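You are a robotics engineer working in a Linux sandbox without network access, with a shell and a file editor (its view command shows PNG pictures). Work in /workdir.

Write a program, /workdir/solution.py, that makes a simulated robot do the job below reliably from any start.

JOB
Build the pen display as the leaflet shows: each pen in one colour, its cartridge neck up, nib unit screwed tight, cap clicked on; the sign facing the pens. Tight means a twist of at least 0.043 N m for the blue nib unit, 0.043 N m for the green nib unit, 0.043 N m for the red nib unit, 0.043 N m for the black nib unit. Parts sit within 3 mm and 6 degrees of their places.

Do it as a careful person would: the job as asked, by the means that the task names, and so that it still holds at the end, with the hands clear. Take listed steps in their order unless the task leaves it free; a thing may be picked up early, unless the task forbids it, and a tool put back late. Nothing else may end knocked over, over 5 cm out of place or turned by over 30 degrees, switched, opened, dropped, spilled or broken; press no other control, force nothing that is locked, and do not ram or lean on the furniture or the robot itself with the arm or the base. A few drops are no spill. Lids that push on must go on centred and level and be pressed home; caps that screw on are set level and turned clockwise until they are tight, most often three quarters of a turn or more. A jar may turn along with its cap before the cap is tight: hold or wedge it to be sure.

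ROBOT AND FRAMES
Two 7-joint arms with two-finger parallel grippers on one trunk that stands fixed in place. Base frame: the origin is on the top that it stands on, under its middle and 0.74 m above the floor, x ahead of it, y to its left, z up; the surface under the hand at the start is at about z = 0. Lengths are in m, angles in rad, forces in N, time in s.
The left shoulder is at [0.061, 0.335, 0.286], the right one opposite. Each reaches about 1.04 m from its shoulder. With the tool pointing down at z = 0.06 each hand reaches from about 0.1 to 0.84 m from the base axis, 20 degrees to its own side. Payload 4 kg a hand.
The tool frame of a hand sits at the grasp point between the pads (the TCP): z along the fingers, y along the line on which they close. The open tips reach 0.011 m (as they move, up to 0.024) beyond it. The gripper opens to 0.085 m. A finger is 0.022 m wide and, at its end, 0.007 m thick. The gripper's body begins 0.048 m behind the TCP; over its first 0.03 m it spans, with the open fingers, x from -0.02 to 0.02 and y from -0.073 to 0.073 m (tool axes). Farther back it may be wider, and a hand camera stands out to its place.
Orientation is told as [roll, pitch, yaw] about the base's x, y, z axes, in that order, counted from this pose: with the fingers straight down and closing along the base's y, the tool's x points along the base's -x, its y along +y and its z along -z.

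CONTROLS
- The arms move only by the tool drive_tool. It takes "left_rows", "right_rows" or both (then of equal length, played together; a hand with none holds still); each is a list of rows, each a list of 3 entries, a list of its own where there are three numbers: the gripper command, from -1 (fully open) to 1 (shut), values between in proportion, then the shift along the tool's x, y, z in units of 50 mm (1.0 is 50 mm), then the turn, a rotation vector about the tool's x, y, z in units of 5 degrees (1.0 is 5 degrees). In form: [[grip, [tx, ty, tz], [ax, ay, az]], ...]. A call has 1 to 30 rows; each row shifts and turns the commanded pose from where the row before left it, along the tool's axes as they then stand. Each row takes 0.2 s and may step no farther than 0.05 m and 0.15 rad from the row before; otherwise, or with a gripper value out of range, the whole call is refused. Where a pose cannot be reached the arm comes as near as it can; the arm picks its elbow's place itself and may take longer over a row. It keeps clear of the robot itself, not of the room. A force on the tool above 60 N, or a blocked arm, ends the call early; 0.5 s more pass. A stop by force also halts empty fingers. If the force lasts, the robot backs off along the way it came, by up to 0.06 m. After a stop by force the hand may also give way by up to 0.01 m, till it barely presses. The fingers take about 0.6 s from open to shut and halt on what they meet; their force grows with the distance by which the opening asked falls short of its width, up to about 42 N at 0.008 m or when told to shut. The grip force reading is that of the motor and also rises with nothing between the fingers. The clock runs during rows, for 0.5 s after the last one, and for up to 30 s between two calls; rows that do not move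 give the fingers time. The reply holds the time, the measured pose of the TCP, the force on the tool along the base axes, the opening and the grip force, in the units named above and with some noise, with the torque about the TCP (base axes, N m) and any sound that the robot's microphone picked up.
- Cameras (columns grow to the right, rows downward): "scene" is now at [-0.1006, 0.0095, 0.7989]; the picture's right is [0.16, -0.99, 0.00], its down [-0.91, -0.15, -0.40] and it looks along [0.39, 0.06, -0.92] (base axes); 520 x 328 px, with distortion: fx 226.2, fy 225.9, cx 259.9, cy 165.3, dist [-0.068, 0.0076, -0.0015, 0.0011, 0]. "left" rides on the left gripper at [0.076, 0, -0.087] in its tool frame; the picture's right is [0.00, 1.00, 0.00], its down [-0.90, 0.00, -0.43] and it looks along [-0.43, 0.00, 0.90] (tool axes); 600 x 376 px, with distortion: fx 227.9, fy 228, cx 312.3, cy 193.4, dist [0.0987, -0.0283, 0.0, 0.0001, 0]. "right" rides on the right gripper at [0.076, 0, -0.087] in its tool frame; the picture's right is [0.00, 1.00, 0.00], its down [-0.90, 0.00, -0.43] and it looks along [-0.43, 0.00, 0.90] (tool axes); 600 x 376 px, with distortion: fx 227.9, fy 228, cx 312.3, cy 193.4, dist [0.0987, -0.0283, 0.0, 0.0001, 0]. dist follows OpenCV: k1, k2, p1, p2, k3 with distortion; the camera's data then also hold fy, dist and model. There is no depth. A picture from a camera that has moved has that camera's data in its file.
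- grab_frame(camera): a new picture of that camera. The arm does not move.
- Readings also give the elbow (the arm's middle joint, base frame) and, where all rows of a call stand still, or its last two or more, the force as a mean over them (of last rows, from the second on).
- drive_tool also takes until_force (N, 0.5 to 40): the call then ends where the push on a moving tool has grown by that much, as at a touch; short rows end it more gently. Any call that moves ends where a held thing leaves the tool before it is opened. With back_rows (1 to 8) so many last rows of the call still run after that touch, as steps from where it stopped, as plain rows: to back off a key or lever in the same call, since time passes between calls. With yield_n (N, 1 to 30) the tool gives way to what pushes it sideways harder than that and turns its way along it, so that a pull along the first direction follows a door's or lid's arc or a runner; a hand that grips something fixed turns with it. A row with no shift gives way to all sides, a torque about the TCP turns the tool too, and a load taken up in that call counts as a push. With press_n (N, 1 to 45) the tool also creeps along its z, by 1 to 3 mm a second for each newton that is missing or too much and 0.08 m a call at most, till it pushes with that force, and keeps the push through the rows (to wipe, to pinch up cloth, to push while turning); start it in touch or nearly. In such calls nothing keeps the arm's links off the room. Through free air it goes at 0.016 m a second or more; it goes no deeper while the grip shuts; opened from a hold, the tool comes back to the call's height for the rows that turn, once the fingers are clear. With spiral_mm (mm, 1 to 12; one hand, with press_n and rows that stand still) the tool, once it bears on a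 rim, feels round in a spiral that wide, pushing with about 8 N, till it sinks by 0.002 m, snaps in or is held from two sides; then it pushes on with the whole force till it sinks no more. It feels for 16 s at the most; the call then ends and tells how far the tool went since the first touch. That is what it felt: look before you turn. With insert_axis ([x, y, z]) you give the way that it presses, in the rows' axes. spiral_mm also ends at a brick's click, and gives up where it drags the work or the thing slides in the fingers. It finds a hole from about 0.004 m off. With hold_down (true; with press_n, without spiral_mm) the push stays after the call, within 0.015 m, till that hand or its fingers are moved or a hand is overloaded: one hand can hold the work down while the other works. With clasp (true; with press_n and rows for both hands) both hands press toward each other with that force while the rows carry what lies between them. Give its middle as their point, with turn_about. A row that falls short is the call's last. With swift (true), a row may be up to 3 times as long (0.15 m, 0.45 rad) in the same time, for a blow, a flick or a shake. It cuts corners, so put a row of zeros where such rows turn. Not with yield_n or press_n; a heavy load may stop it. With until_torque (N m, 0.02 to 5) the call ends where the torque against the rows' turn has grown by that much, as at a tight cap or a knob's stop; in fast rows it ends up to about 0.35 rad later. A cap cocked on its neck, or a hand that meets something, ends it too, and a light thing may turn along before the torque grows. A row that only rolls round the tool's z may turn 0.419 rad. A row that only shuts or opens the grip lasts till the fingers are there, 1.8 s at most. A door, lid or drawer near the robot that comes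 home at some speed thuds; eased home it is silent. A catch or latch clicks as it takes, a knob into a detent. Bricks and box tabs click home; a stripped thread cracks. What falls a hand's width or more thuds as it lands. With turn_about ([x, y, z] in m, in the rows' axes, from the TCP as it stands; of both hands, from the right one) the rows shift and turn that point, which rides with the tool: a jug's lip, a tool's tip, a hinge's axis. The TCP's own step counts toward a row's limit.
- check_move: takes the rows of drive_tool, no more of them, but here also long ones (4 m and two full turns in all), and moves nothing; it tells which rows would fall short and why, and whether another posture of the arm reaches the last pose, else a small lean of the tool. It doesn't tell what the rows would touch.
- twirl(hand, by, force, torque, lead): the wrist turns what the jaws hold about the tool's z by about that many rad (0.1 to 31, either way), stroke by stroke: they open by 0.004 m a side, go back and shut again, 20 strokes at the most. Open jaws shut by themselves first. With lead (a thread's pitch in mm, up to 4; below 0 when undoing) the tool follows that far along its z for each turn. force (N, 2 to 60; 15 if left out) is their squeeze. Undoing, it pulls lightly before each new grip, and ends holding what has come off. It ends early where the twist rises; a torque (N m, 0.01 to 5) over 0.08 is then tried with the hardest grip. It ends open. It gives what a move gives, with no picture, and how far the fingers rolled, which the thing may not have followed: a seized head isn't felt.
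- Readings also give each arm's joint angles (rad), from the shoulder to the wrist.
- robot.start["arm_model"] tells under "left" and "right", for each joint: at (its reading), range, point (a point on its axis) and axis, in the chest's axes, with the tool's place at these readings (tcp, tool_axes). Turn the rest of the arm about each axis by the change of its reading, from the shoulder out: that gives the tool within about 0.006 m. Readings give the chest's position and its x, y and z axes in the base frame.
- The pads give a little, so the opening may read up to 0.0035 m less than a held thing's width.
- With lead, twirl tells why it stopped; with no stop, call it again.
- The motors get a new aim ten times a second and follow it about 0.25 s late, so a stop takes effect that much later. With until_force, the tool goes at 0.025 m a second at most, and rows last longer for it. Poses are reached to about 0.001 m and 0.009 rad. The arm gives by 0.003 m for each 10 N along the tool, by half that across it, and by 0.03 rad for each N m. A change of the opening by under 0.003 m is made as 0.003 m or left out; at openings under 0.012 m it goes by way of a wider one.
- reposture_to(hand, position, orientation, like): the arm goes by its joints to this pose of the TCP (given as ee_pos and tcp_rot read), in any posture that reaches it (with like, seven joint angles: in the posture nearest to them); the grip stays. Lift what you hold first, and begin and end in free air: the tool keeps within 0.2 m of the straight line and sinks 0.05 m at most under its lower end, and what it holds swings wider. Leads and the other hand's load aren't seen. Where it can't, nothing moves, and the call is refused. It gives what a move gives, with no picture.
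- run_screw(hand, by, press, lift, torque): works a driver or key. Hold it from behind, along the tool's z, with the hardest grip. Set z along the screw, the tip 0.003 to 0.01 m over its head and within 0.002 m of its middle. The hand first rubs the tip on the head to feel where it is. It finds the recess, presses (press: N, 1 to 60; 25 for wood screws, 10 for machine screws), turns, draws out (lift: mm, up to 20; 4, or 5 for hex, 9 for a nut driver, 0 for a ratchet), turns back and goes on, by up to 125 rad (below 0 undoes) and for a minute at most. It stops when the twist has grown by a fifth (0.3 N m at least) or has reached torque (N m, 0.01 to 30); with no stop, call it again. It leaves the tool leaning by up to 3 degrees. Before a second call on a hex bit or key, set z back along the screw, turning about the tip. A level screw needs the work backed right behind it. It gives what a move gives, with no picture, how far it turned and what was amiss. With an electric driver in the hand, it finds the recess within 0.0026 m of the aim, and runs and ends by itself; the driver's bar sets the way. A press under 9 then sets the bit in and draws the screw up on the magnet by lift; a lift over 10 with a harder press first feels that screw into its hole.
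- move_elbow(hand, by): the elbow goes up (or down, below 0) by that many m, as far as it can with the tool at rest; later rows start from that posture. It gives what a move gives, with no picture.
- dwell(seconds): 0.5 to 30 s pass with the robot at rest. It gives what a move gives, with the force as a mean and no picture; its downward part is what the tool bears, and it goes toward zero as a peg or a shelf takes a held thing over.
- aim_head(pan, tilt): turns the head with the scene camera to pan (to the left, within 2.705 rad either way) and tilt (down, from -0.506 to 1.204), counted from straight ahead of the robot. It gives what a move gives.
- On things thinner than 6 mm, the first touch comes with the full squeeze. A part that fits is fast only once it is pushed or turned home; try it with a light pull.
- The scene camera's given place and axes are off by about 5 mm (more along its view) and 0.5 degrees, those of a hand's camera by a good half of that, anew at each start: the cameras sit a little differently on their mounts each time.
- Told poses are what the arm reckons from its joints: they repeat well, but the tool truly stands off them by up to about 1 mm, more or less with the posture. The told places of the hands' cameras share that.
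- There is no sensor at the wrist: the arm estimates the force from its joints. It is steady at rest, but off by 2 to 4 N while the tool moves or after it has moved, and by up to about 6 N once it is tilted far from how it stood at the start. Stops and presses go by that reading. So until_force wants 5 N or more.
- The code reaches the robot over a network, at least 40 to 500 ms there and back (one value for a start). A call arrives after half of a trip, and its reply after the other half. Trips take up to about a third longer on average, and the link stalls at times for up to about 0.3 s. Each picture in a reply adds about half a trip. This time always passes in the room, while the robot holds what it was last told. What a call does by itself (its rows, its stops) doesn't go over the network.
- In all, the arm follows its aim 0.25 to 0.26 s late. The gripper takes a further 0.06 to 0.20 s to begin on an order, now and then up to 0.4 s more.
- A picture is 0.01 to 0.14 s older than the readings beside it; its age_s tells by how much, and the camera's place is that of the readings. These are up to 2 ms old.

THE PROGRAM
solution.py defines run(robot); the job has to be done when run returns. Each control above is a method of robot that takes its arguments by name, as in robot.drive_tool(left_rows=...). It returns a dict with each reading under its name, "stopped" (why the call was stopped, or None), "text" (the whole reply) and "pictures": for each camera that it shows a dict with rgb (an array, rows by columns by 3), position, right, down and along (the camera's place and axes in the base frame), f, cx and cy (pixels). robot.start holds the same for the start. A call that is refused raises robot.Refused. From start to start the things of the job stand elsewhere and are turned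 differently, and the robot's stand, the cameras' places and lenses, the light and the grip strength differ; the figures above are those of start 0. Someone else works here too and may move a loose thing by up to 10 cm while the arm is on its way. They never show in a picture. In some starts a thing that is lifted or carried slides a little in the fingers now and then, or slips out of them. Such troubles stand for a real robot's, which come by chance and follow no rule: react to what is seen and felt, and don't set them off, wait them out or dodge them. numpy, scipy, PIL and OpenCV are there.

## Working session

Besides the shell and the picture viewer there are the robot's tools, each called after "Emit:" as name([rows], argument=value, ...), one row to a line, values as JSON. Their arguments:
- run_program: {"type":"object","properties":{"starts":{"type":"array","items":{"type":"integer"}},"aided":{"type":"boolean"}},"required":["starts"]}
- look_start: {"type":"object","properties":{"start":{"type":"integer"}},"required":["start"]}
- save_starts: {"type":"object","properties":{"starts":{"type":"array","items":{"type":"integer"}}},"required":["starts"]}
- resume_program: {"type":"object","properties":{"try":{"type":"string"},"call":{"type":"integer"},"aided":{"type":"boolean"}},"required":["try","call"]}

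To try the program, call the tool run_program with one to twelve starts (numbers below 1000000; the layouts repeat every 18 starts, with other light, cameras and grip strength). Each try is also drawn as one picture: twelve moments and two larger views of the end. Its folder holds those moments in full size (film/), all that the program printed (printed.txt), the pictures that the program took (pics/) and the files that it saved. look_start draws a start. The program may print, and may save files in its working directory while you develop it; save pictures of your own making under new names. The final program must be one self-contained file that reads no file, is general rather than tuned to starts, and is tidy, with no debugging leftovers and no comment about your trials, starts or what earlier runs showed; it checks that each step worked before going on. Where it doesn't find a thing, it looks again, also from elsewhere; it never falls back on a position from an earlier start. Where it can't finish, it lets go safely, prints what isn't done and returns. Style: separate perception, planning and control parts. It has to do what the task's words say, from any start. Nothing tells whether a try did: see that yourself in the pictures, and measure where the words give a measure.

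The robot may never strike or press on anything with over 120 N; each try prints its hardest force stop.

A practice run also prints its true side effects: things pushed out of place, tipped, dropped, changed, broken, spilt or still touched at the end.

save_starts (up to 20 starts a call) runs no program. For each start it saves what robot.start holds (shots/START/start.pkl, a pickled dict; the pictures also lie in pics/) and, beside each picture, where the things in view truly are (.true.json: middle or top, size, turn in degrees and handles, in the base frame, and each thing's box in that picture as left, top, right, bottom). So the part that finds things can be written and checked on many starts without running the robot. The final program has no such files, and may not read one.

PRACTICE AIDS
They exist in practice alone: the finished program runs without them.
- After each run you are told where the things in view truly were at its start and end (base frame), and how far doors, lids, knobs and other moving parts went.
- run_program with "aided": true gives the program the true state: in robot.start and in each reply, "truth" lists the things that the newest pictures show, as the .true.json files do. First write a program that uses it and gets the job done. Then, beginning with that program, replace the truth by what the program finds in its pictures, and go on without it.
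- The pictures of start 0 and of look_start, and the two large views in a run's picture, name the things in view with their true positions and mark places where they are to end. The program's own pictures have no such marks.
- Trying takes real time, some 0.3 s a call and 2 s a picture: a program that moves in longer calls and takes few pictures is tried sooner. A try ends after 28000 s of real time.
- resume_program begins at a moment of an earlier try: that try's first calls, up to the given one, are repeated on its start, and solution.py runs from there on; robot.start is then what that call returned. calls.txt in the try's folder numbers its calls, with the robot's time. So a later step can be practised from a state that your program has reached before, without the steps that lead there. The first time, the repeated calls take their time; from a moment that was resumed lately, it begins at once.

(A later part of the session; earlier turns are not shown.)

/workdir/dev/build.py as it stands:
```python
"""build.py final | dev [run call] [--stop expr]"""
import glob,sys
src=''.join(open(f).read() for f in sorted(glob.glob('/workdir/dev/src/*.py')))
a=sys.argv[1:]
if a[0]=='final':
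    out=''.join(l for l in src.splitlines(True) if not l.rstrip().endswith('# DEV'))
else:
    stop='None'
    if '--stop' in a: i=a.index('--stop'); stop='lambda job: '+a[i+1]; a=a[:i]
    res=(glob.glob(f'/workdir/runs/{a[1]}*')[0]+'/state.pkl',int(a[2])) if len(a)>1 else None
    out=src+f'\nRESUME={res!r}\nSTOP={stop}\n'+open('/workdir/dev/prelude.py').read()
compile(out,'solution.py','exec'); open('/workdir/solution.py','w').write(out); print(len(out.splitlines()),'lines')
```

View /workdir/pics/a.png

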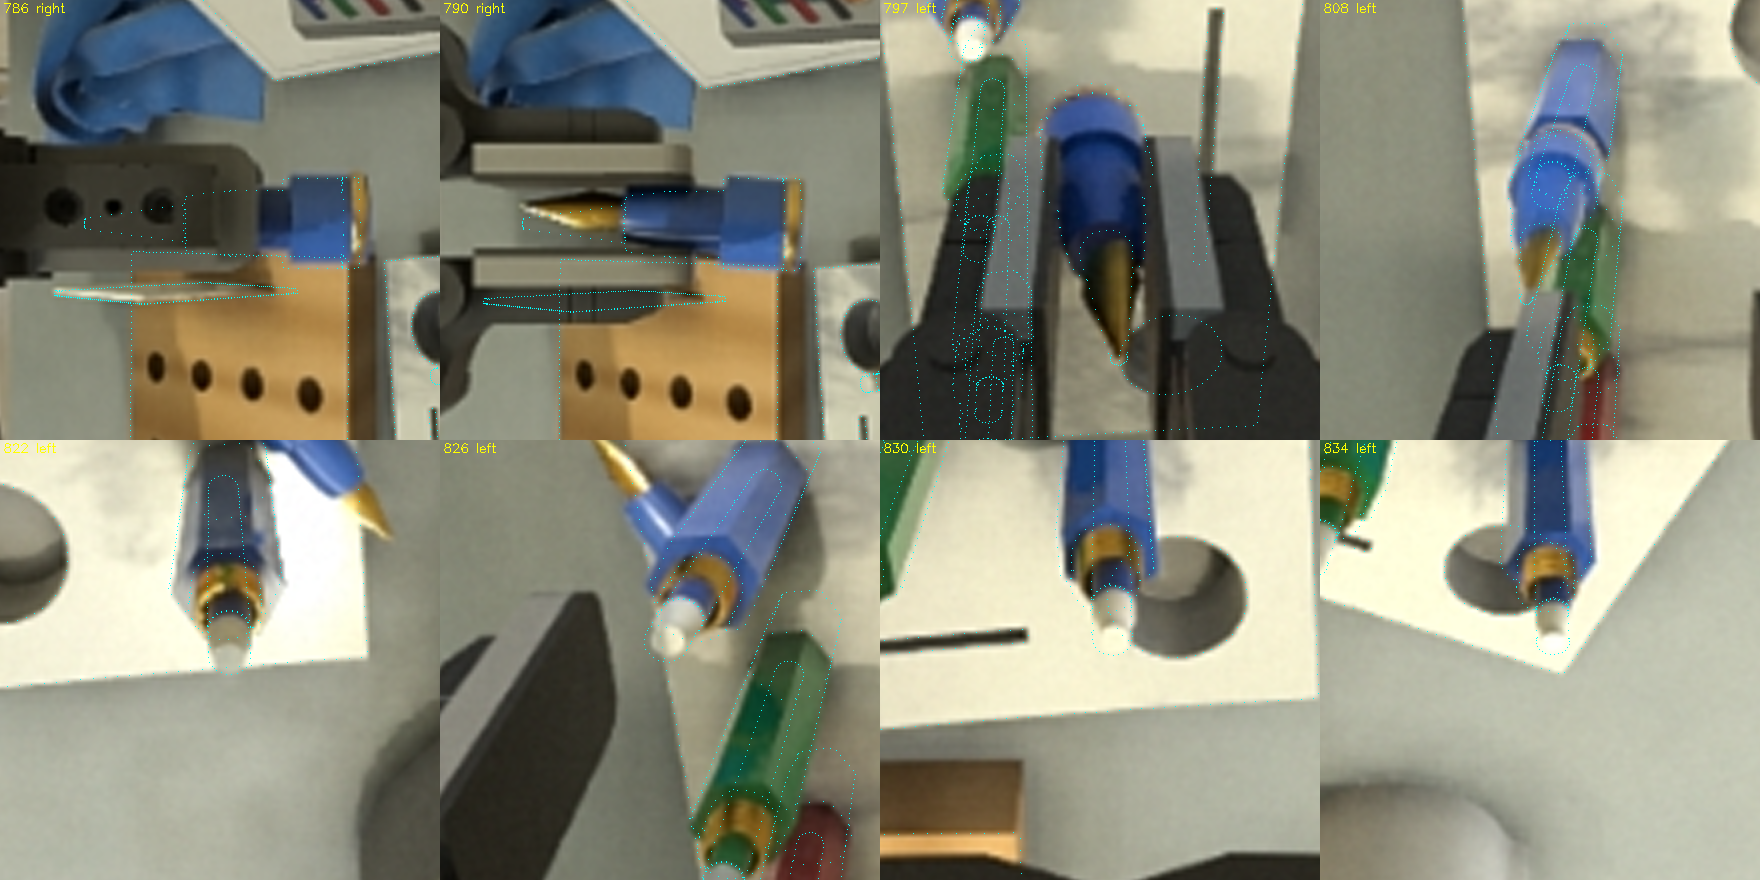

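```bash
cd /workdir; python dev/build.py final; awk 'length>120' solution.py | wc -l; grep -n "DEV\|note(\|traceback\|checkpoint\|resumed\|watched\|part_error\|place_change\|open(\|truth" solution.py | grep -v "hand.open\|taker.open\|giver.open\|def open" ; python -m pyflakes solution.py 2>&1 | head; sed -n 1,125p solution.py
```

```text
2717 lines
0
python3.13: No module named pyflakes
"""Builds the pen display that the leaflet shows, with a two-armed robot.

The leaflet's steps are: barrels into the stand, cartridges neck up, nib units screwed on, caps clicked on,
ink bottles into their wells, and the sign into its slot with its print toward the pens.

The file has five parts: geometry, models of the things, perception, planning and control. The job at the end
ties them together. Poses are 4 x 4 matrices in the base frame, and lengths are in metres unless told otherwise.
"""
import functools
import itertools
from dataclasses import dataclass, replace

import cv2
import numpy as np
from scipy import ndimage
from scipy.spatial.transform import Rotation

MM = 0.001
DEG = np.pi / 180
X, Y, Z = np.eye(3)


# ======================================================================================================
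# Geometry
# ======================================================================================================

def unit(vectors):
    vectors = np.asarray(vectors, float)
    return vectors / np.maximum(np.linalg.norm(vectors, axis=-1, keepdims=True), 1e-12)


def angle_between(a, b):
    return float(np.arccos(np.clip(unit(a) @ unit(b), -1, 1)))


def skew(v):
    """The matrix of the cross product with a vector."""
    return np.array([[0, -v[2], v[1]], [v[2], 0, -v[0]], [-v[1], v[0], 0]])


def shift(vector):
    pose = np.eye(4)
    pose[:3, 3] = vector
    return pose


def turn(rotation_vector):
    pose = np.eye(4)
    angle = np.linalg.norm(rotation_vector)
    if angle > 1e-12:
        k = skew(np.asarray(rotation_vector) / angle)
        pose[:3, :3] += np.sin(angle) * k + (1 - np.cos(angle)) * k @ k
    return pose


def rotation_of(pose):
    return Rotation.from_matrix(pose[:3, :3]).as_rotvec()


def inverse(pose):
    result = np.eye(4)
    result[:3, :3] = pose[:3, :3].T
    result[:3, 3] = -pose[:3, 3] @ pose[:3, :3]
    return result


def transform(pose, points):
    return np.asarray(points) @ pose[:3, :3].T + pose[:3, 3]


def origin(pose):
    return pose[:3, 3]


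def axis(pose):
    return pose[:3, 2]


def yaw_of(pose):
    return float(np.arctan2(pose[1, 0], pose[0, 0]))


def on_table(pose):
    """The level pose on the table that lies under a pose."""
    return shift(origin(pose) * [1, 1, 0]) @ turn(Z * yaw_of(pose))


def heading(angle):
    """The level direction at an angle from x."""
    return np.array([np.cos(angle), np.sin(angle), 0.0])


def pose_along(position, z_axis, x_hint):
    """The pose at a position with the given z axis and its x axis as near to the hint as can be."""
    pose = shift(position)
    pose[:3, 2] = unit(z_axis)
    pose[:3, 1] = unit(np.cross(z_axis, x_hint))
    pose[:3, 0] = np.cross(pose[:3, 1], pose[:3, 2])
    return pose


def swing(a, b):
    """The rotation vector of the shortest turn from one direction to another."""
    return unit(np.cross(a, b)) * angle_between(a, b)


def distance(a, b):
    return float(np.linalg.norm(origin(a) - origin(b)))


def distance_from_segment(points, a, b):
    """How near any of the points comes to the segment between two ends."""
    shares = np.clip((points - a) @ (b - a) / ((b - a) @ (b - a)), 0, 1)
    return float(np.linalg.norm(points - a - np.outer(shares, b - a), axis=1).min())


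# ======================================================================================================
# Models of the things and of the gripper
# ======================================================================================================

class Piece:
    """A convex solid between two polygons with the same number of corners."""

    def __init__(self, bottom, top, material):
        self.bottom, self.top, self.material = np.array(bottom, float), np.array(top, float), material
```

Emit:
run_program(starts=[228,229,230,231,232,233,234,236,237,238,239,240])

```text
start 228: the program ran to its end; ended at 2236 s after 1358 calls; force stops 0; side effects: none; picture: runs/040_start228/film.png
truly, at the start (base frame, m): pen stand middle [0.302, 0.043, 0.015], turned 166.0 degrees; blue pen barrel middle [0.337, 0.295, 0.049], turned -91.0 degrees; blue ink cartridge middle [0.286, 0.346, 0.043], turned -91.0 degrees; green pen barrel middle [0.339, 0.395, 0.049], turned -91.0 degrees; green ink cartridge middle [0.284, 0.246, 0.043], turned -91.0 degrees; red pen barrel middle [0.336, 0.245, 0.049], turned -91.0 degrees; red ink cartridge middle [0.287, 0.396, 0.043], turned -91.0 degrees; black pen barrel middle [0.338, 0.345, 0.049], turned -91.0 degrees; black ink cartridge middle [0.285, 0.296, 0.043], turned -91.0 degrees; purple ink bottle middle [0.287, -0.247, 0.041], turned 96.0 degrees; orange ink bottle middle [0.368, -0.169, 0.041], turned -126.0 degrees; pen sign middle [0.396, 0.319, 0.061], turned -91.0 degrees; blue nib unit middle [0.247, -0.185, 0.014], turned -133.0 degrees; blue pen cap middle [0.317, -0.196, 0.021], turned 179.0 degrees; green nib unit middle [0.45, -0.118, 0.006], turned -151.0 degrees; green pen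 cap middle [0.321, -0.085, 0.017], turned 119.0 degrees
truly, at the end (base frame, m): pen stand middle [0.302, 0.043, 0.015], turned 166.0 degrees; blue pen barrel middle [0.379, 0.055, 0.051], turned -76.0 degrees; green pen barrel middle [0.332, 0.067, 0.051], turned -77.0 degrees; red pen barrel middle [0.286, 0.078, 0.051], turned -76.0 degrees; black pen barrel middle [0.239, 0.09, 0.051], turned -137.0 degrees; purple ink bottle middle [0.378, -0.002, 0.037], turned 112.0 degrees; orange ink bottle middle [0.213, 0.037, 0.037], turned 99.0 degrees; pen sign middle [0.294, 0.009, 0.063], turned 166.0 degrees; blue pen cap middle [0.379, 0.055, 0.124], turned -87.0 degrees; green nib unit middle [0.332, 0.067, 0.112], turned -40.0 degrees; green pen cap middle [0.332, 0.067, 0.124], turned -32.0 degrees; red nib unit middle [0.286, 0.078, 0.112], turned 65.0 degrees; red pen cap middle [0.286, 0.078, 0.124], turned 15.0 degrees; black nib unit middle [0.239, 0.09, 0.112], turned -65.0 degrees; black pen cap middle [0.239, 0.09, 0.124], turned -56.0 degrees; blue plug middle [0.232, -0.729, 0.006], turned 0.0 degrees
The display is built.

start 229: the program ran to its end; ended at 2790 s after 1695 calls; force stops 0; side effects: none; picture: runs/040_start229/film.png
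truly, at the start (base frame, m): pen stand middle [0.231, -0.163, 0.015], turned 3.0 degrees; blue pen barrel middle [0.285, 0.055, 0.049], turned -90.0 degrees; blue ink cartridge middle [0.233, 0.105, 0.043], turned -90.0 degrees; green pen barrel middle [0.285, 0.155, 0.049], turned -90.0 degrees; green ink cartridge middle [0.233, 0.005, 0.043], turned -90.0 degrees; red pen barrel middle [0.285, 0.005, 0.049], turned -90.0 degrees; red ink cartridge middle [0.233, 0.155, 0.043], turned -90.0 degrees; black pen barrel middle [0.285, 0.105, 0.049], turned -90.0 degrees; black ink cartridge middle [0.233, 0.055, 0.043], turned -90.0 degrees; purple ink bottle middle [0.209, -0.407, 0.041], turned 126.0 degrees; pen sign middle [0.343, 0.08, 0.061], turned -90.0 degrees; blue nib unit middle [0.299, -0.59, 0.006], turned -73.0 degrees; blue pen cap middle [0.345, -0.483, 0.021], turned -101.0 degrees; green nib unit middle [0.259, -0.584, 0.006], turned -43.0 degrees; green pen cap middle [0.257, -0.418, 0.021], turned 155.0 degrees; red nib unit middle [0.246, -0.291, 0.006], turned 77.0 degrees
truly, at the end (base frame, m): pen stand middle [0.231, -0.163, 0.015], turned 3.0 degrees; blue pen barrel middle [0.161, -0.197, 0.051], turned -119.0 degrees; green pen barrel middle [0.209, -0.194, 0.051], turned -119.0 degrees; red pen barrel middle [0.257, -0.192, 0.051], turned -120.0 degrees; black pen barrel middle [0.305, -0.189, 0.051], turned -120.0 degrees; purple ink bottle middle [0.145, -0.141, 0.037], turned -111.0 degrees; orange ink bottle middle [0.315, -0.132, 0.037], turned -94.0 degrees; pen sign middle [0.23, -0.128, 0.063], turned 3.0 degrees; blue nib unit middle [0.161, -0.197, 0.112], turned 141.0 degrees; blue pen cap middle [0.161, -0.197,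 0.124], turned -42.0 degrees; green nib unit middle [0.209, -0.194, 0.112], turned 157.0 degrees; green pen cap middle [0.209, -0.194, 0.124], turned -180.0 degrees; red nib unit middle [0.257, -0.192, 0.112], turned 49.0 degrees; red pen cap middle [0.257, -0.192, 0.124], turned -80.0 degrees; black nib unit middle [0.305, -0.189, 0.112], turned -81.0 degrees; black pen cap middle [0.305, -0.189, 0.124], turned -11.0 degrees
The display is built.

start 230: the program ran to its end; ended at 2224 s after 1403 calls; force stops 0; side effects: none; picture: runs/040_start230/film.png
truly, at the start (base frame, m): pen stand middle [0.335, -0.135, 0.015], turned -90.0 degrees; blue pen barrel middle [0.335, 0.105, 0.049], turned -90.0 degrees; blue ink cartridge middle [0.283, 0.155, 0.043], turned -90.0 degrees; green pen barrel middle [0.335, 0.205, 0.049], turned -90.0 degrees; green ink cartridge middle [0.283, 0.055, 0.043], turned -90.0 degrees; red pen barrel middle [0.335, 0.055, 0.049], turned -90.0 degrees; red ink cartridge middle [0.283, 0.205, 0.043], turned -90.0 degrees; black pen barrel middle [0.335, 0.155, 0.049], turned -90.0 degrees; black ink cartridge middle [0.283, 0.105, 0.043], turned -90.0 degrees; purple ink bottle middle [0.412, -0.444, 0.041], turned -84.0 degrees; orange ink bottle middle [0.471, -0.314, 0.016], turned -87.0 degrees; pen sign middle [0.393, 0.13, 0.061], turned -90.0 degrees; blue nib unit middle [0.348, -0.415, 0.018], turned -19.0 degrees; blue pen cap middle [0.273, -0.385, 0.021], turned 33.0 degrees; green nib unit middle [0.423, -0.36, 0.014], turned 19.0 degrees; green pen cap middle [0.353, -0.522, 0.016], turned -123.0 degrees
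truly, at the end (base frame, m): pen stand middle [0.335, -0.135, 0.015], turned -90.0 degrees; blue pen barrel middle [0.305, -0.063, 0.051], turned -93.0 degrees; green pen barrel middle [0.305, -0.111, 0.051], turned -31.0 degrees; red pen barrel middle [0.305, -0.159, 0.051], turned -92.0 degrees; black pen barrel middle [0.305, -0.207, 0.051], turned -92.0 degrees; purple ink bottle middle [0.362, -0.051, 0.037], turned -85.0 degrees; orange ink bottle middle [0.362, -0.221, 0.037], turned -62.0 degrees; pen sign middle [0.37, -0.136, 0.063], turned -90.0 degrees; blue nib unit middle [0.305, -0.063, 0.112], turned -50.0 degrees; blue pen cap middle [0.305, -0.063, 0.124], turned -21.0 degrees; green nib unit middle [0.305, -0.111, 0.112], turned -15.0 degrees; green pen cap middle [0.305, -0.111, 0.124], turned -50.0 degrees; red nib unit middle [0.305, -0.159, 0.112], turned -55.0 degrees; red pen cap middle [0.305, -0.159, 0.124], turned -15.0 degrees; black nib unit middle [0.305, -0.207, 0.112], turned 96.0 degrees; black pen cap middle [0.305, -0.207, 0.124], turned 164.0 degrees
The display is built.

start 231: the program ran to its end; ended at 2746 s after 1631 calls; force stops 0; side effects: none; picture: runs/040_start231/film.png
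truly, at the start (base frame, m): pen stand middle [0.25, -0.044, 0.015], turned 8.0 degrees; blue pen barrel middle [0.285, 0.205, 0.049], turned -90.0 degrees; blue ink cartridge middle [0.233, 0.255, 0.043], turned -90.0 degrees; green pen barrel middle [0.285, 0.305, 0.049], turned -90.0 degrees; green ink cartridge middle [0.233, 0.155, 0.043], turned -90.0 degrees; red pen barrel middle [0.285, 0.155, 0.049], turned -90.0 degrees; red ink cartridge middle [0.233, 0.305, 0.043], turned -90.0 degrees; black pen barrel middle [0.285, 0.255, 0.049], turned -90.0 degrees; black ink cartridge middle [0.233, 0.205, 0.043], turned -90.0 degrees; purple ink bottle middle [0.331, -0.308, 0.041], turned 21.0 degrees; orange ink bottle middle [0.409, -0.215, 0.016], turned 92.0 degrees; pen sign middle [0.343, 0.23, 0.061], turned -90.0 degrees; blue nib unit middle [0.321, -0.4, 0.018], turned -50.0 degrees; blue pen cap middle [0.258, -0.343, 0.021], turned -12.0 degrees; green nib unit middle [0.182, -0.32, 0.006], turned -178.0 degrees; green pen cap middle [0.265, -0.177, 0.009], turned 83.0 degrees
truly, at the end (base frame, m): pen stand middle [0.25, -0.044, 0.015], turned 8.0 degrees; blue pen barrel middle [0.183, -0.084, 0.051], turned -114.0 degrees; green pen barrel middle [0.231, -0.077, 0.051], turned -55.0 degrees; red pen barrel middle [0.278, -0.07, 0.051], turned -115.0 degrees; black pen barrel middle [0.326, -0.063, 0.051], turned -114.0 degrees; purple ink bottle middle [0.163, -0.029, 0.037], turned -122.0 degrees; orange ink bottle middle [0.33, -0.006, 0.037], turned -121.0 degrees; pen sign middle [0.244, -0.008, 0.063], turned 8.0 degrees; blue nib unit middle [0.183, -0.084, 0.112], turned -75.0 degrees; blue pen cap middle [0.183, -0.084, 0.124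], turned -56.0 degrees; green nib unit middle [0.231, -0.077, 0.112], turned -32.0 degrees; green pen cap middle [0.231, -0.077, 0.124], turned 22.0 degrees; red nib unit middle [0.278, -0.07, 0.112], turned -20.0 degrees; red pen cap middle [0.278, -0.07, 0.124], turned -69.0 degrees; black nib unit middle [0.326, -0.063, 0.112], turned 77.0 degrees; black pen cap middle [0.326, -0.063, 0.124], turned -98.0 degrees
Setback: the black nib unit called for another approach.
The display is built.

start 232: the program ran to its end; ended at 2819 s after 1611 calls; force stops 0; side effects: none; picture: runs/040_start232/film.png
truly, at the start (base frame, m): pen stand middle [0.391, -0.122, 0.015], turned -101.0 degrees; blue pen barrel middle [0.335, 0.105, 0.049], turned -90.0 degrees; blue ink cartridge middle [0.283, 0.155, 0.043], turned -90.0 degrees; green pen barrel middle [0.335, 0.205, 0.049], turned -90.0 degrees; green ink cartridge middle [0.283, 0.055, 0.043], turned -90.0 degrees; red pen barrel middle [0.335, 0.055, 0.049], turned -90.0 degrees; red ink cartridge middle [0.283, 0.205, 0.043], turned -90.0 degrees; black pen barrel middle [0.335, 0.155, 0.049], turned -90.0 degrees; black ink cartridge middle [0.283, 0.105, 0.043], turned -90.0 degrees; purple ink bottle middle [0.388, -0.45, 0.041], turned -90.0 degrees; orange ink bottle middle [0.455, -0.36, 0.016], turned 90.0 degrees; pen sign middle [0.393, 0.13, 0.061], turned -90.0 degrees; blue nib unit middle [0.259, -0.529, 0.006], turned -64.0 degrees; blue pen cap middle [0.348, -0.31, 0.021], turned -86.0 degrees; green nib unit middle [0.292, -0.358, 0.018], turned 117.0 degrees; green pen cap middle [0.427, -0.31, 0.016], turned -27.0 degrees
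truly, at the end (base frame, m): pen stand middle [0.391, -0.122, 0.015], turned -101.0 degrees; blue pen barrel middle [0.374, -0.046, 0.051], turned -103.0 degrees; green pen barrel middle [0.365, -0.093, 0.051], turned -103.0 degrees; red pen barrel middle [0.357, -0.14, 0.051], turned -44.0 degrees; black pen barrel middle [0.348, -0.188, 0.051], turned -103.0 degrees; purple ink bottle middle [0.432, -0.044, 0.037], turned -101.0 degrees; orange ink bottle middle [0.401, -0.211, 0.037], turned -150.0 degrees; pen sign middle [0.423, -0.129, 0.063], turned -101.0 degrees; blue nib unit middle [0.374, -0.046, 0.112], turned 117.0 degrees; blue pen cap middle [0.374, -0.046, 0.124], turned -53.0 degrees; green nib unit middle [0.365, -0.093, 0.112], turned -21.0 degrees; green pen cap middle [0.365, -0.093, 0.124], turned 3.0 degrees; red nib unit middle [0.357, -0.14, 0.112], turned 27.0 degrees; red pen cap middle [0.357, -0.14, 0.124], turned -27.0 degrees; black nib unit middle [0.348, -0.188, 0.112], turned -67.0 degrees; black pen cap middle [0.348, -0.188, 0.124], turned 146.0 degrees
Setback: the red nib unit did not come tight.
The display is built.

start 233: the program ran to its end; ended at 2434 s after 1500 calls; force stops 0; side effects: none; picture: runs/040_start233/film.png
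truly, at the start (base frame, m): pen stand middle [0.303, -0.137, 0.015], turned -36.0 degrees; blue pen barrel middle [0.335, 0.105, 0.049], turned -90.0 degrees; blue ink cartridge middle [0.283, 0.155, 0.043], turned -90.0 degrees; green pen barrel middle [0.335, 0.205, 0.049], turned -90.0 degrees; green ink cartridge middle [0.283, 0.055, 0.043], turned -90.0 degrees; red pen barrel middle [0.335, 0.055, 0.049], turned -90.0 degrees; red ink cartridge middle [0.283, 0.205, 0.043], turned -90.0 degrees; black pen barrel middle [0.335, 0.155, 0.049], turned -90.0 degrees; black ink cartridge middle [0.283, 0.105, 0.043], turned -90.0 degrees; purple ink bottle middle [0.388, -0.45, 0.041], turned -90.0 degrees; orange ink bottle middle [0.388, -0.35, 0.041], turned -90.0 degrees; pen sign middle [0.393, 0.13, 0.061], turned -90.0 degrees; blue nib unit middle [0.368, -0.501, 0.018], turned 169.0 degrees; blue pen cap middle [0.404, -0.308, 0.021], turned -125.0 degrees; green nib unit middle [0.262, -0.318, 0.018], turned 48.0 degrees; green pen cap middle [0.296, -0.537, 0.009], turned 88.0 degrees
truly, at the end (base frame, m): pen stand middle [0.303, -0.137, 0.015], turned -36.0 degrees; blue pen barrel middle [0.228, -0.119, 0.051], turned 21.0 degrees; green pen barrel middle [0.266, -0.147, 0.051], turned -99.0 degrees; red pen barrel middle [0.305, -0.176, 0.051], turned -100.0 degrees; black pen barrel middle [0.344, -0.204, 0.051], turned -98.0 degrees; purple ink bottle middle [0.252, -0.065, 0.037], turned 174.0 degrees; orange ink bottle middle [0.387, -0.166, 0.037], turned -128.0 degrees; pen sign middle [0.324, -0.11, 0.063], turned -37.0 degrees; blue nib unit middle [0.228, -0.119, 0.112], turned -25.0 degrees; blue pen cap middle [0.228, -0.119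, 0.124], turned 105.0 degrees; green nib unit middle [0.266, -0.147, 0.112], turned -22.0 degrees; green pen cap middle [0.266, -0.147, 0.124], turned 89.0 degrees; red nib unit middle [0.305, -0.176, 0.112], turned -25.0 degrees; red pen cap middle [0.305, -0.176, 0.124], turned -42.0 degrees; black nib unit middle [0.344, -0.204, 0.112], turned -32.0 degrees; black pen cap middle [0.344, -0.204, 0.124], turned 6.0 degrees
Setback: the fingers met something on the way to the blue cap.
The display is built.

start 234: the program ran to its end; ended at 2630 s after 1530 calls; force stops 0; side effects: none; picture: runs/040_start234/film.png
truly, at the start (base frame, m): pen stand middle [0.296, -0.034, 0.015], turned -153.0 degrees; blue pen barrel middle [0.335, 0.205, 0.049], turned -90.0 degrees; blue ink cartridge middle [0.283, 0.255, 0.043], turned -90.0 degrees; green pen barrel middle [0.335, 0.305, 0.049], turned -90.0 degrees; green ink cartridge middle [0.283, 0.155, 0.043], turned -90.0 degrees; red pen barrel middle [0.335, 0.155, 0.049], turned -90.0 degrees; red ink cartridge middle [0.283, 0.305, 0.043], turned -90.0 degrees; black pen barrel middle [0.335, 0.255, 0.049], turned -90.0 degrees; black ink cartridge middle [0.283, 0.205, 0.043], turned -90.0 degrees; purple ink bottle middle [0.358, -0.313, 0.041], turned 37.0 degrees; orange ink bottle middle [0.402, -0.251, 0.041], turned -131.0 degrees; pen sign middle [0.393, 0.23, 0.061], turned -90.0 degrees; blue nib unit middle [0.219, -0.221, 0.006], turned -37.0 degrees; blue pen cap middle [0.326, -0.129, 0.009], turned 128.0 degrees; green nib unit middle [0.246, -0.311, 0.014], turned -150.0 degrees; green pen cap middle [0.304, -0.331, 0.021], turned 115.0 degrees
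truly, at the end (base frame, m): pen stand middle [0.296, -0.034, 0.015], turned -153.0 degrees; blue pen barrel middle [0.347, 0.025, 0.051], turned -95.0 degrees; green pen barrel middle [0.304, 0.003, 0.051], turned -97.0 degrees; red pen barrel middle [0.261, -0.018, 0.051], turned -95.0 degrees; black pen barrel middle [0.219, -0.04, 0.051], turned -95.0 degrees; purple ink bottle middle [0.384, -0.021, 0.037], turned 35.0 degrees; orange ink bottle middle [0.233, -0.097, 0.037], turned -164.0 degrees; pen sign middle [0.312, -0.065, 0.063], turned -154.0 degrees; blue nib unit middle [0.347, 0.025, 0.112], turned -43.0 degrees; blue pen cap middle [0.347, 0.025, 0.124], turned -108.0 degrees; green nib unit middle [0.304, 0.003, 0.112], turned 25.0 degrees; green pen cap middle [0.304, 0.003, 0.124], turned -17.0 degrees; red nib unit middle [0.261, -0.018, 0.112], turned -19.0 degrees; red pen cap middle [0.261, -0.018, 0.124], turned -50.0 degrees; black nib unit middle [0.219, -0.04, 0.112], turned 16.0 degrees; black pen cap middle [0.219, -0.04, 0.124], turned 134.0 degrees
Setback: the blue cartridge did not go in.
Setback: the teal sign slipped out of the fingers.
The display is built.

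start 236: the program ran to its end; ended at 8528 s after 1711 calls; force stops 0; side effects: none; picture: runs/040_start236/film.png
truly, at the start (base frame, m): pen stand middle [0.224, -0.131, 0.015], turned 14.0 degrees; blue pen barrel middle [0.285, 0.105, 0.049], turned -90.0 degrees; blue ink cartridge middle [0.233, 0.155, 0.043], turned -90.0 degrees; green pen barrel middle [0.285, 0.205, 0.049], turned -90.0 degrees; green ink cartridge middle [0.233, 0.055, 0.043], turned -90.0 degrees; red pen barrel middle [0.285, 0.055, 0.049], turned -90.0 degrees; red ink cartridge middle [0.233, 0.205, 0.043], turned -90.0 degrees; black pen barrel middle [0.285, 0.155, 0.049], turned -90.0 degrees; black ink cartridge middle [0.233, 0.105, 0.043], turned -90.0 degrees; purple ink bottle middle [0.346, -0.435, 0.041], turned -80.0 degrees; orange ink bottle middle [0.338, -0.35, 0.041], turned -90.0 degrees; pen sign middle [0.343, 0.13, 0.061], turned -90.0 degrees; blue nib unit middle [0.359, -0.525, 0.006], turned -111.0 degrees; blue pen cap middle [0.285, -0.375, 0.036], turned 90.0 degrees; green nib unit middle [0.374, -0.284, 0.006], turned -65.0 degrees; green pen cap middle [0.306, -0.307, 0.021], turned 62.0 degrees
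truly, at the end (base frame, m): pen stand middle [0.224, -0.131, 0.015], turned 14.0 degrees; blue pen barrel middle [0.161, -0.177, 0.051], turned -110.0 degrees; green pen barrel middle [0.208, -0.166, 0.051], turned -111.0 degrees; red pen barrel middle [0.255, -0.155, 0.051], turned -50.0 degrees; black pen barrel middle [0.301, -0.143, 0.051], turned -110.0 degrees; purple ink bottle middle [0.369, -0.445, 0.041], turned -78.0 degrees; orange ink bottle middle [0.358, -0.361, 0.041], turned -88.0 degrees; pen sign middle [0.343, 0.13, 0.061], turned -90.0 degrees; blue nib unit middle [0.161, -0.177, 0.112], turned -19.0 degrees; blue pen cap middle [0.306, -0.388, 0.036], turned 92.0 degrees; green nib unit middle [0.208, -0.166, 0.112], turned -32.0 degrees; green pen cap middle [0.324, -0.32, 0.021], turned 64.0 degrees; red nib unit middle [0.19, -0.428, 0.006], turned 163.0 degrees; red pen cap middle [0.255, -0.155, 0.11], turned -164.0 degrees; black nib unit middle [0.301, -0.143, 0.112], turned 17.0 degrees; black pen cap middle [0.267, -0.513, 0.021], turned -94.0 degrees
Setback: the black nib unit could not be looked at.
Setback: the black nib unit could not be looked at.
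Setback: the red nib unit was not where it had been seen.
Setback: the red nib unit did not come tight.
Setback: the red nib unit did not come tight.
Setback: the red nib unit did not come tight.
Setback: the red nib unit did not come tight.
Setback: the red nib unit did not come tight.
Setback: the red nib unit did not come tight.
Setback: the red nib unit did not come tight.
Setback: the red nib unit did not come tight.
Setback: the red nib unit did not come tight.
Setback: the red nib unit did not come tight.
Setback: the red nib unit did not come tight.
Setback: the red nib unit did not come tight.
Setback: the red nib unit did not come tight.
Setback: the red nib unit did not come tight.
Setback: the red nib unit did not come tight.
Setback: the red nib unit did not come tight.
Setback: the red nib unit did not come tight.
Setback: the red nib unit did not come tight.
Setback: the red nib unit did not come tight.
Setback: the red nib unit did not come tight.
Setback: the red nib unit did not come tight.
Setback: the red nib unit did not come tight.
Setback: the red nib unit did not come tight.
Setback: the red nib unit did not come tight.
Setback: the red nib unit did not come tight.
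Setback: the red nib unit did not come tight.
Setback: the red nib unit did not come tight.
Setback: the red nib unit did not come tight.
Setback: the red nib unit did not come tight.
Setback: the red nib unit did not come tight.
Setback: the red nib unit did not come tight.
Not done: blue nib unit (set in, but not checked), green nib unit (set in, but not checked), red nib unit, black nib unit (set in, but not checked), blue cap, green cap, red cap, black cap, purple ink bottle, orange ink bottle, teal sign.

start 237: the program ran to its end; ended at 2852 s after 1393 calls; force stops 0; side effects: none; picture: runs/040_start237/film.png
truly, at the start (base frame, m): pen stand middle [0.288, -0.171, 0.015], turned -1.0 degrees; blue pen barrel middle [0.335, 0.055, 0.049], turned -90.0 degrees; blue ink cartridge middle [0.283, 0.105, 0.043], turned -90.0 degrees; green pen barrel middle [0.335, 0.155, 0.049], turned -90.0 degrees; green ink cartridge middle [0.283, 0.005, 0.043], turned -90.0 degrees; red pen barrel middle [0.335, 0.005, 0.049], turned -90.0 degrees; red ink cartridge middle [0.283, 0.155, 0.043], turned -90.0 degrees; black pen barrel middle [0.335, 0.105, 0.049], turned -90.0 degrees; black ink cartridge middle [0.283, 0.055, 0.043], turned -90.0 degrees; purple ink bottle middle [0.268, -0.552, 0.041], turned -152.0 degrees; orange ink bottle middle [0.383, -0.365, 0.041], turned -103.0 degrees; pen sign middle [0.393, 0.08, 0.061], turned -90.0 degrees; blue nib unit middle [0.351, -0.313, 0.006], turned -131.0 degrees; blue pen cap middle [0.32, -0.417, 0.021], turned 145.0 degrees; green nib unit middle [0.299, -0.461, 0.018], turned -136.0 degrees; green pen cap middle [0.335, -0.375, 0.036], turned 90.0 degrees
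truly, at the end (base frame, m): pen stand middle [0.288, -0.171, 0.015], turned -1.0 degrees; blue pen barrel middle [0.216, -0.2, 0.051], turned -63.0 degrees; green pen barrel middle [0.264, -0.2, 0.051], turned -64.0 degrees; red pen barrel middle [0.312, -0.201, 0.051], turned 118.0 degrees; black pen barrel middle [0.36, -0.202, 0.051], turned -123.0 degrees; purple ink bottle middle [0.203, -0.142, 0.037], turned -123.0 degrees; orange ink bottle middle [0.374, -0.145, 0.037], turned 77.0 degrees; pen sign middle [0.289, -0.133, 0.063], turned -1.0 degrees; blue nib unit middle [0.216, -0.2, 0.112], turned 46.0 degrees; blue pen cap middle [0.216, -0.2, 0.124], turned -45.0 degrees; green nib unit middle [0.264, -0.2, 0.112], turned -82.0 degrees; green pen cap middle [0.264, -0.2, 0.124], turned -31.0 degrees; red nib unit middle [0.312, -0.201, 0.112], turned 39.0 degrees; red pen cap middle [0.312, -0.201, 0.124], turned -78.0 degrees; black nib unit middle [0.36, -0.202, 0.112], turned -30.0 degrees; black pen cap middle [0.36, -0.202, 0.124], turned -89.0 degrees
The display is built.

start 238: the program ran to its end; ended at 2468 s after 1447 calls; force stops 0; side effects: none; picture: runs/040_start238/film.png
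truly, at the start (base frame, m): pen stand middle [0.264, -0.149, 0.015], turned -161.0 degrees; blue pen barrel middle [0.342, 0.047, 0.049], turned -92.0 degrees; green pen barrel middle [0.346, 0.147, 0.049], turned -92.0 degrees; red pen barrel middle [0.341, -0.003, 0.049], turned -92.0 degrees; black pen barrel middle [0.344, 0.097, 0.049], turned -92.0 degrees; purple ink bottle middle [0.206, -0.365, 0.016], turned -92.0 degrees; orange ink bottle middle [0.459, -0.356, 0.028], turned -26.0 degrees; pen sign middle [0.401, 0.07, 0.061], turned -92.0 degrees; blue nib unit middle [0.234, -0.462, 0.006], turned -149.0 degrees; blue pen cap middle [0.358, -0.293, 0.009], turned -80.0 degrees; green nib unit middle [0.412, -0.413, 0.018], turned 19.0 degrees; green pen cap middle [0.262, -0.506, 0.021], turned 4.0 degrees; red nib unit middle [0.402, -0.573, 0.006], turned -63.0 degrees; red pen cap middle [0.277, -0.544, 0.021], turned 91.0 degrees; black nib unit middle [0.356, -0.581, 0.006], turned -30.0 degrees; black pen cap middle [0.335, -0.475, 0.036], turned 90.0 degrees
truly, at the end (base frame, m): pen stand middle [0.264, -0.149, 0.015], turned -161.0 degrees; blue pen barrel middle [0.323, -0.098, 0.051], turned -104.0 degrees; green pen barrel middle [0.277, -0.113, 0.051], turned -104.0 degrees; red pen barrel middle [0.232, -0.129, 0.051], turned -104.0 degrees; black pen barrel middle [0.186, -0.144, 0.051], turned -105.0 degrees; purple ink bottle middle [0.353, -0.148, 0.037], turned 166.0 degrees; orange ink bottle middle [0.191, -0.202, 0.037], turned 126.0 degrees; pen sign middle [0.275, -0.183, 0.063], turned -162.0 degrees; blue nib unit middle [0.323, -0.098, 0.112], turned -37.0 degrees; blue pen cap middle [0.323, -0.098, 0.124],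 turned -129.0 degrees; green nib unit middle [0.277, -0.113, 0.112], turned -66.0 degrees; green pen cap middle [0.277, -0.113, 0.124], turned -22.0 degrees; red nib unit middle [0.232, -0.129, 0.112], turned 43.0 degrees; red pen cap middle [0.232, -0.129, 0.124], turned 5.0 degrees; black nib unit middle [0.186, -0.144, 0.112], turned -157.0 degrees; black pen cap middle [0.186, -0.144, 0.124], turned 111.0 degrees
The display is built.

start 239: the program ran to its end; ended at 2573 s after 1478 calls; force stops 0; side effects: none; picture: runs/040_start239/film.png
truly, at the start (base frame, m): pen stand middle [0.277, -0.066, 0.015], turned 16.0 degrees; blue pen barrel middle [0.335, 0.155, 0.049], turned -90.0 degrees; green pen barrel middle [0.335, 0.255, 0.049], turned -90.0 degrees; red pen barrel middle [0.335, 0.105, 0.049], turned -90.0 degrees; black pen barrel middle [0.335, 0.205, 0.049], turned -90.0 degrees; purple ink bottle middle [0.388, -0.4, 0.041], turned -90.0 degrees; orange ink bottle middle [0.388, -0.3, 0.041], turned -90.0 degrees; pen sign middle [0.393, 0.18, 0.061], turned -90.0 degrees; blue nib unit middle [0.393, -0.506, 0.006], turned -64.0 degrees; blue pen cap middle [0.301, -0.305, 0.021], turned 72.0 degrees; green nib unit middle [0.242, -0.455, 0.006], turned -112.0 degrees; green pen cap middle [0.373, -0.354, 0.021], turned -69.0 degrees; red nib unit middle [0.255, -0.212, 0.006], turned 139.0 degrees; red pen cap middle [0.407, -0.345, 0.021], turned 175.0 degrees; black nib unit middle [0.366, -0.204, 0.006], turned -127.0 degrees; black pen cap middle [0.23, -0.419, 0.009], turned -138.0 degrees
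truly, at the end (base frame, m): pen stand middle [0.277, -0.066, 0.015], turned 16.0 degrees; blue pen barrel middle [0.216, -0.114, 0.051], turned -108.0 degrees; green pen barrel middle [0.262, -0.101, 0.051], turned -106.0 degrees; red pen barrel middle [0.308, -0.089, 0.051], turned -106.0 degrees; black pen barrel middle [0.354, -0.076, 0.051], turned -107.0 degrees; purple ink bottle middle [0.189, -0.063, 0.037], turned -44.0 degrees; orange ink bottle middle [0.351, -0.016, 0.037], turned -134.0 degrees; pen sign middle [0.269, -0.032, 0.063], turned 15.0 degrees; blue nib unit middle [0.216, -0.114, 0.112], turned -27.0 degrees; blue pen cap middle [0.216, -0.114, 0.124], turned -60.0 degrees; green nib unit middle [0.262, -0.101, 0.112], turned -25.0 degrees; green pen cap middle [0.262, -0.101, 0.124], turned -30.0 degrees; red nib unit middle [0.308, -0.089, 0.112], turned 151.0 degrees; red pen cap middle [0.308, -0.089, 0.124], turned -30.0 degrees; black nib unit middle [0.354, -0.076, 0.112], turned -66.0 degrees; black pen cap middle [0.354, -0.076, 0.124], turned 149.0 degrees
The display is built.

start 240: the program ran to its end; ended at 2752 s after 1490 calls; force stops 0; side effects: none; picture: runs/040_start240/film.png
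truly, at the start (base frame, m): pen stand middle [0.273, -0.141, 0.015], turned -25.0 degrees; blue pen barrel middle [0.335, 0.105, 0.049], turned -90.0 degrees; blue ink cartridge middle [0.283, 0.155, 0.043], turned -90.0 degrees; green pen barrel middle [0.335, 0.205, 0.049], turned -90.0 degrees; red pen barrel middle [0.335, 0.055, 0.049], turned -90.0 degrees; red ink cartridge middle [0.283, 0.205, 0.043], turned -90.0 degrees; black pen barrel middle [0.335, 0.155, 0.049], turned -90.0 degrees; purple ink bottle middle [0.405, -0.548, 0.016], turned -180.0 degrees; orange ink bottle middle [0.414, -0.327, 0.041], turned -132.0 degrees; pen sign middle [0.393, 0.13, 0.061], turned -90.0 degrees; blue nib unit middle [0.364, -0.359, 0.018], turned 103.0 degrees; blue pen cap middle [0.386, -0.402, 0.021], turned -45.0 degrees; green nib unit middle [0.218, -0.426, 0.006], turned -20.0 degrees; green pen cap middle [0.387, -0.256, 0.009], turned -151.0 degrees; red nib unit middle [0.305, -0.432, 0.018], turned 133.0 degrees; red pen cap middle [0.251, -0.519, 0.009], turned -97.0 degrees
truly, at the end (base frame, m): pen stand middle [0.273, -0.141, 0.015], turned -25.0 degrees; blue pen barrel middle [0.195, -0.138, 0.051], turned -88.0 degrees; green pen barrel middle [0.238, -0.158, 0.051], turned -86.0 degrees; red pen barrel middle [0.282, -0.178, 0.051], turned -148.0 degrees; black pen barrel middle [0.326, -0.198, 0.051], turned -87.0 degrees; purple ink bottle middle [0.207, -0.082, 0.037], turned 39.0 degrees; orange ink bottle middle [0.36, -0.152, 0.037], turned 142.0 degrees; pen sign middle [0.286, -0.109, 0.063], turned -25.0 degrees; blue nib unit middle [0.195, -0.138, 0.112], turned -36.0 degrees; blue pen cap middle [0.195, -0.138, 0.124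], turned -71.0 degrees; green nib unit middle [0.238, -0.158, 0.112], turned 42.0 degrees; green pen cap middle [0.238, -0.158, 0.124], turned -9.0 degrees; red nib unit middle [0.282, -0.178, 0.112], turned -79.0 degrees; red pen cap middle [0.282, -0.178, 0.124], turned -11.0 degrees; black nib unit middle [0.326, -0.198, 0.112], turned -39.0 degrees; black pen cap middle [0.326, -0.198, 0.124], turned -160.0 degrees
The display is built.
```

```bash
cd /workdir; cp solution.py dev/final_040.py; ls runs/040_start236 runs/040_start236/pics | head -20; ls runs/040_start236/pics | wc -l; grep -n twirl runs/040_start236/calls.txt | head -24; cat runs/040_start236/printed.txt | head -8
```

```text
runs/040_start236:
calls.txt
film
film.png
pics
printed.txt
solution.py

runs/040_start236/pics:
000_left.json
000_left.png
000_right.json
000_right.png
000_scene.json
000_scene.png
011_left.json
011_left.png
016_left.json
016_left.png
021_left.json
356
612:612 1076.5 s twirl
613:613 1098.9 s twirl
614:614 1110.6 s twirl
720:720 1335.7 s twirl
721:721 1358.6 s twirl
722:722 1370.0 s twirl
820:820 1582.4 s twirl
821:821 1605.0 s twirl
822:822 1616.6 s twirl
1130:1130 2194.2 s twirl
1131:1131 2218.1 s twirl
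1132:1132 2241.9 s twirl
1133:1133 2265.8 s twirl
1134:1134 2289.4 s twirl
1135:1135 2312.3 s twirl
1147:1147 2386.8 s twirl
1148:1148 2427.2 s twirl
1149:1149 2444.3 s twirl
1150:1150 2461.5 s twirl
1151:1151 2478.5 s twirl
1152:1152 2502.0 s twirl
1170:1170 2605.6 s twirl
1171:1171 2626.9 s twirl
1172:1172 2643.9 s twirl
Setback: the black nib unit could not be looked at.
Setback: the black nib unit could not be looked at.
Setback: the red nib unit was not where it had been seen.
Setback: the red nib unit did not come tight.
Setback: the red nib unit did not come tight.
Setback: the red nib unit did not come tight.
Setback: the red nib unit did not come tight.
Setback: the red nib unit did not come tight.
```

View /workdir/runs/040_start236/film.png

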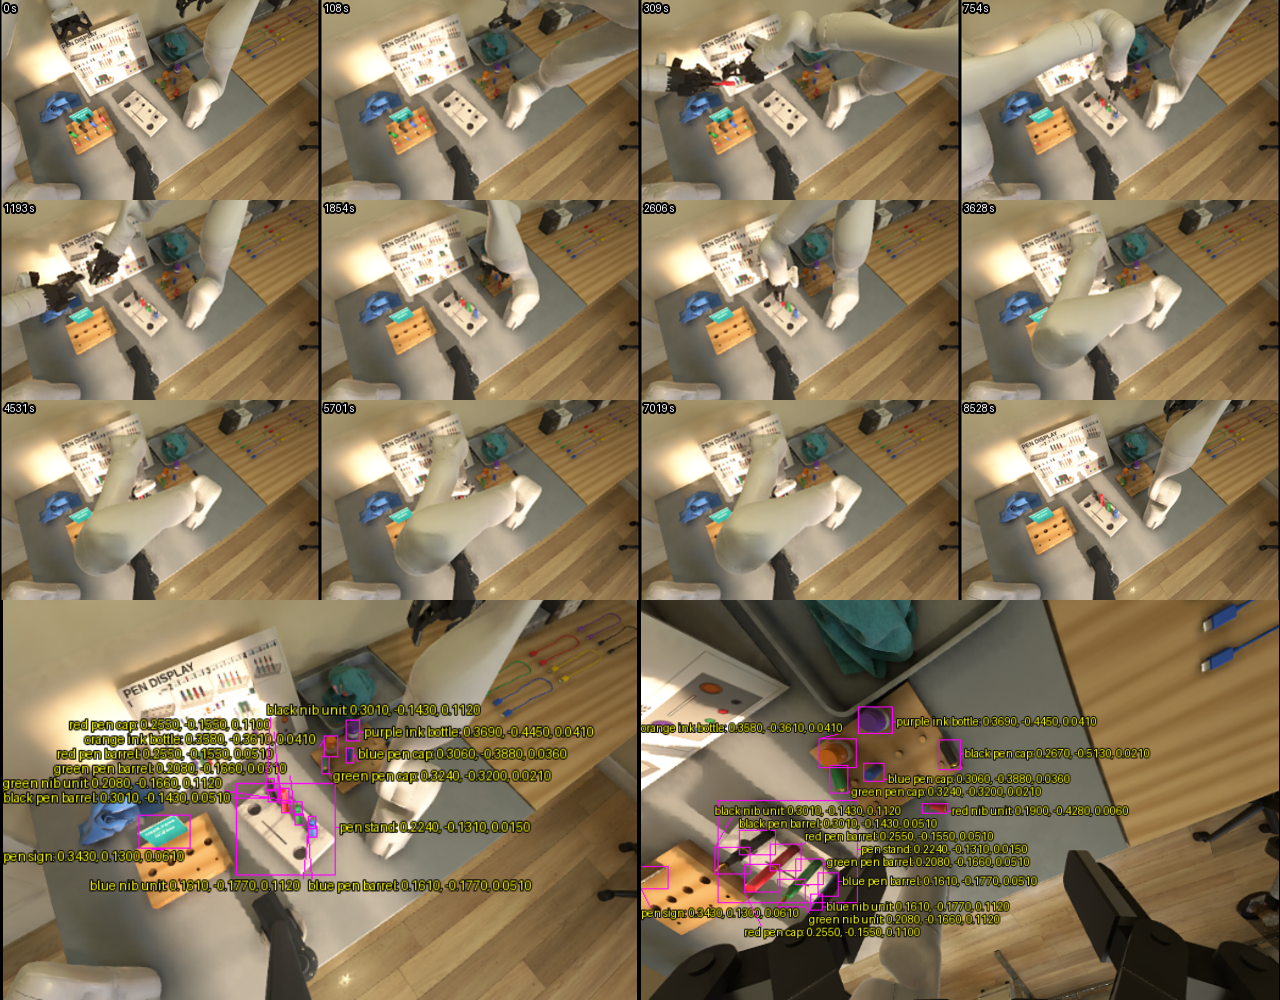

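```bash
cd /workdir; for d in runs/039_* runs/040_*; do echo $d $(stat -c %y $d/pics/000_left.png | cut -c12-19) $(stat -c %y $d/printed.txt | cut -c12-19) $(tail -1 $d/calls.txt); done; ls runs/040_start236/pics/*.png | awk -F/ '{print $NF}' | sort -n | awk -F_ '$1+0>=820 && $1+0<=1160' | tr '\n' ' '; sed -n 820,1135p runs/040_start236/calls.txt | grep -c grab_frame; cat runs/040_start236/pics/011_left.json
```

```text
runs/039_start212 00:00:00 06:07:44 1450 2373.0 s drive_tool
runs/039_start216 00:00:00 06:12:06 1527 2519.9 s move_elbow
runs/039_start217 00:00:00 06:37:35 2343 3930.3 s drive_tool
runs/039_start218 00:00:00 06:11:42 1428 2570.5 s drive_tool
runs/039_start219 00:00:00 06:09:51 1482 2432.7 s drive_tool
runs/039_start220 00:00:00 06:30:31 2263 3732.8 s drive_tool
runs/039_start221 00:00:00 06:12:44 1506 2633.0 s drive_tool
runs/039_start222 00:00:00 06:10:02 1482 2580.7 s move_elbow
runs/039_start223 00:00:00 06:06:29 1413 2268.6 s move_elbow
runs/039_start226 00:00:00 06:13:25 1620 2628.0 s drive_tool
runs/039_start227 00:00:00 06:10:36 1506 2464.3 s move_elbow
runs/039_start235 00:00:00 06:19:36 1728 2971.6 s drive_tool
runs/040_start228 00:00:00 07:29:46 1358 2236.3 s drive_tool
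runs/040_start229 00:00:00 07:40:07 1695 2789.9 s drive_tool
runs/040_start230 00:00:00 07:28:14 1403 2223.8 s drive_tool
runs/040_start231 00:00:00 07:39:19 1631 2746.1 s drive_tool
runs/040_start232 00:00:00 07:39:47 1611 2819.2 s drive_tool
runs/040_start233 00:00:00 07:32:00 1500 2433.7 s drive_tool
runs/040_start234 00:00:00 07:35:00 1530 2630.3 s move_elbow
runs/040_start236 00:00:00 10:18:03 1711 8528.0 s drive_tool
runs/040_start237 00:00:00 07:37:14 1393 2851.8 s drive_tool
runs/040_start238 00:00:00 07:30:56 1447 2467.9 s drive_tool
runs/040_start239 00:00:00 07:35:17 1478 2572.7 s drive_tool
runs/040_start240 00:00:00 07:37:40 1490 2751.3 s drive_tool
833_right.png 837_right.png 843_left.png 849_right.png 854_right.png 860_left.png 874_left.png 891_right.png 895_right.png 912_right.png 917_right.png 921_right.png 925_right.png 930_right.png 935_right.png 951_right.png 956_right.png 962_right.png 966_right.png 972_right.png 976_right.png 992_right.png 997_right.png 1003_right.png 1007_right.png 1013_right.png 1017_right.png 1022_right.png 1028_right.png 1034_right.png 1038_right.png 1042_right.png 1047_right.png 1053_right.png 1057_right.png 1061_right.png 1066_right.png 1070_right.png 1074_right.png 1080_right.png 1086_right.png 1102_right.png 1108_right.png 1112_right.png 1116_right.png 1121_right.png 1125_right.png 1141_left.png 45
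{"position": [0.3061, 0.4611, 0.3395], "right": [0.8671, 0.4981, 0.0042], "down": [0.4873, -0.85, 0.2004], "along": [0.1033, -0.1718, -0.9797], "f": 227.9, "cx": 312.3, "cy": 193.4, "fy": 228.0, "dist": [0.0987, -0.0283, 0.0, 0.0001, 0], "model": "radial", "age_s": 0.029}
```

```bash
cd /workdir; export OMP_NUM_THREADS=1; python - <<'E'
import cv2,numpy as np
P='runs/040_start236/pics/'
names=['1022_right','1028_right','1034_right','1053_right','1070_right','1080_right','1086_right','1102_right','1108_right','1112_right','1116_right','1125_right']
import glob,os
ims=[]
for n in names:
    im=cv2.imread(P+n+'.png'); cv2.putText(im,n,(5,18),0,0.6,(0,255,255),2); ims.append(im)
cv2.imwrite('pics/a.png',np.vstack([np.hstack(ims[i:i+3]) for i in range(0,12,3)]))
E
sed -n 1086,1131p runs/040_start236/calls.txt | awk '{printf "%s:%s ", $1, $4}'; ls runs/040_start236/pics/*.png | awk -F/ '{print $NF}' | sort -n | awk -F_ '$1+0>=1080 && $1+0<=1175' | tr '\n' ' '
```

```text
1086:drive_tool 1087:drive_tool 1088:drive_tool 1089:drive_tool 1090:drive_tool 1091:drive_tool 1092:check_move 1093:drive_tool 1094:drive_tool 1095:check_move 1096:drive_tool 1097:check_move 1098:check_move 1099:drive_tool 1100:move_elbow 1101:dwell 1102:grab_frame 1103:check_move 1104:drive_tool 1105:dwell 1106:grab_frame 1107:check_move 1108:drive_tool 1109:check_move 1110:drive_tool 1111:dwell 1112:grab_frame 1113:drive_tool 1114:drive_tool 1115:drive_tool 1116:drive_tool 1117:drive_tool 1118:drive_tool 1119:drive_tool 1120:check_move 1121:drive_tool 1122:dwell 1123:grab_frame 1124:drive_tool 1125:drive_tool 1126:drive_tool 1127:drive_tool 1128:drive_tool 1129:drive_tool 1130:twirl 1131:twirl 1080_right.png 1086_right.png 1102_right.png 1108_right.png 1112_right.png 1116_right.png 1121_right.png 1125_right.png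 1141_left.png 1168_right.png 1172_right.png 
```

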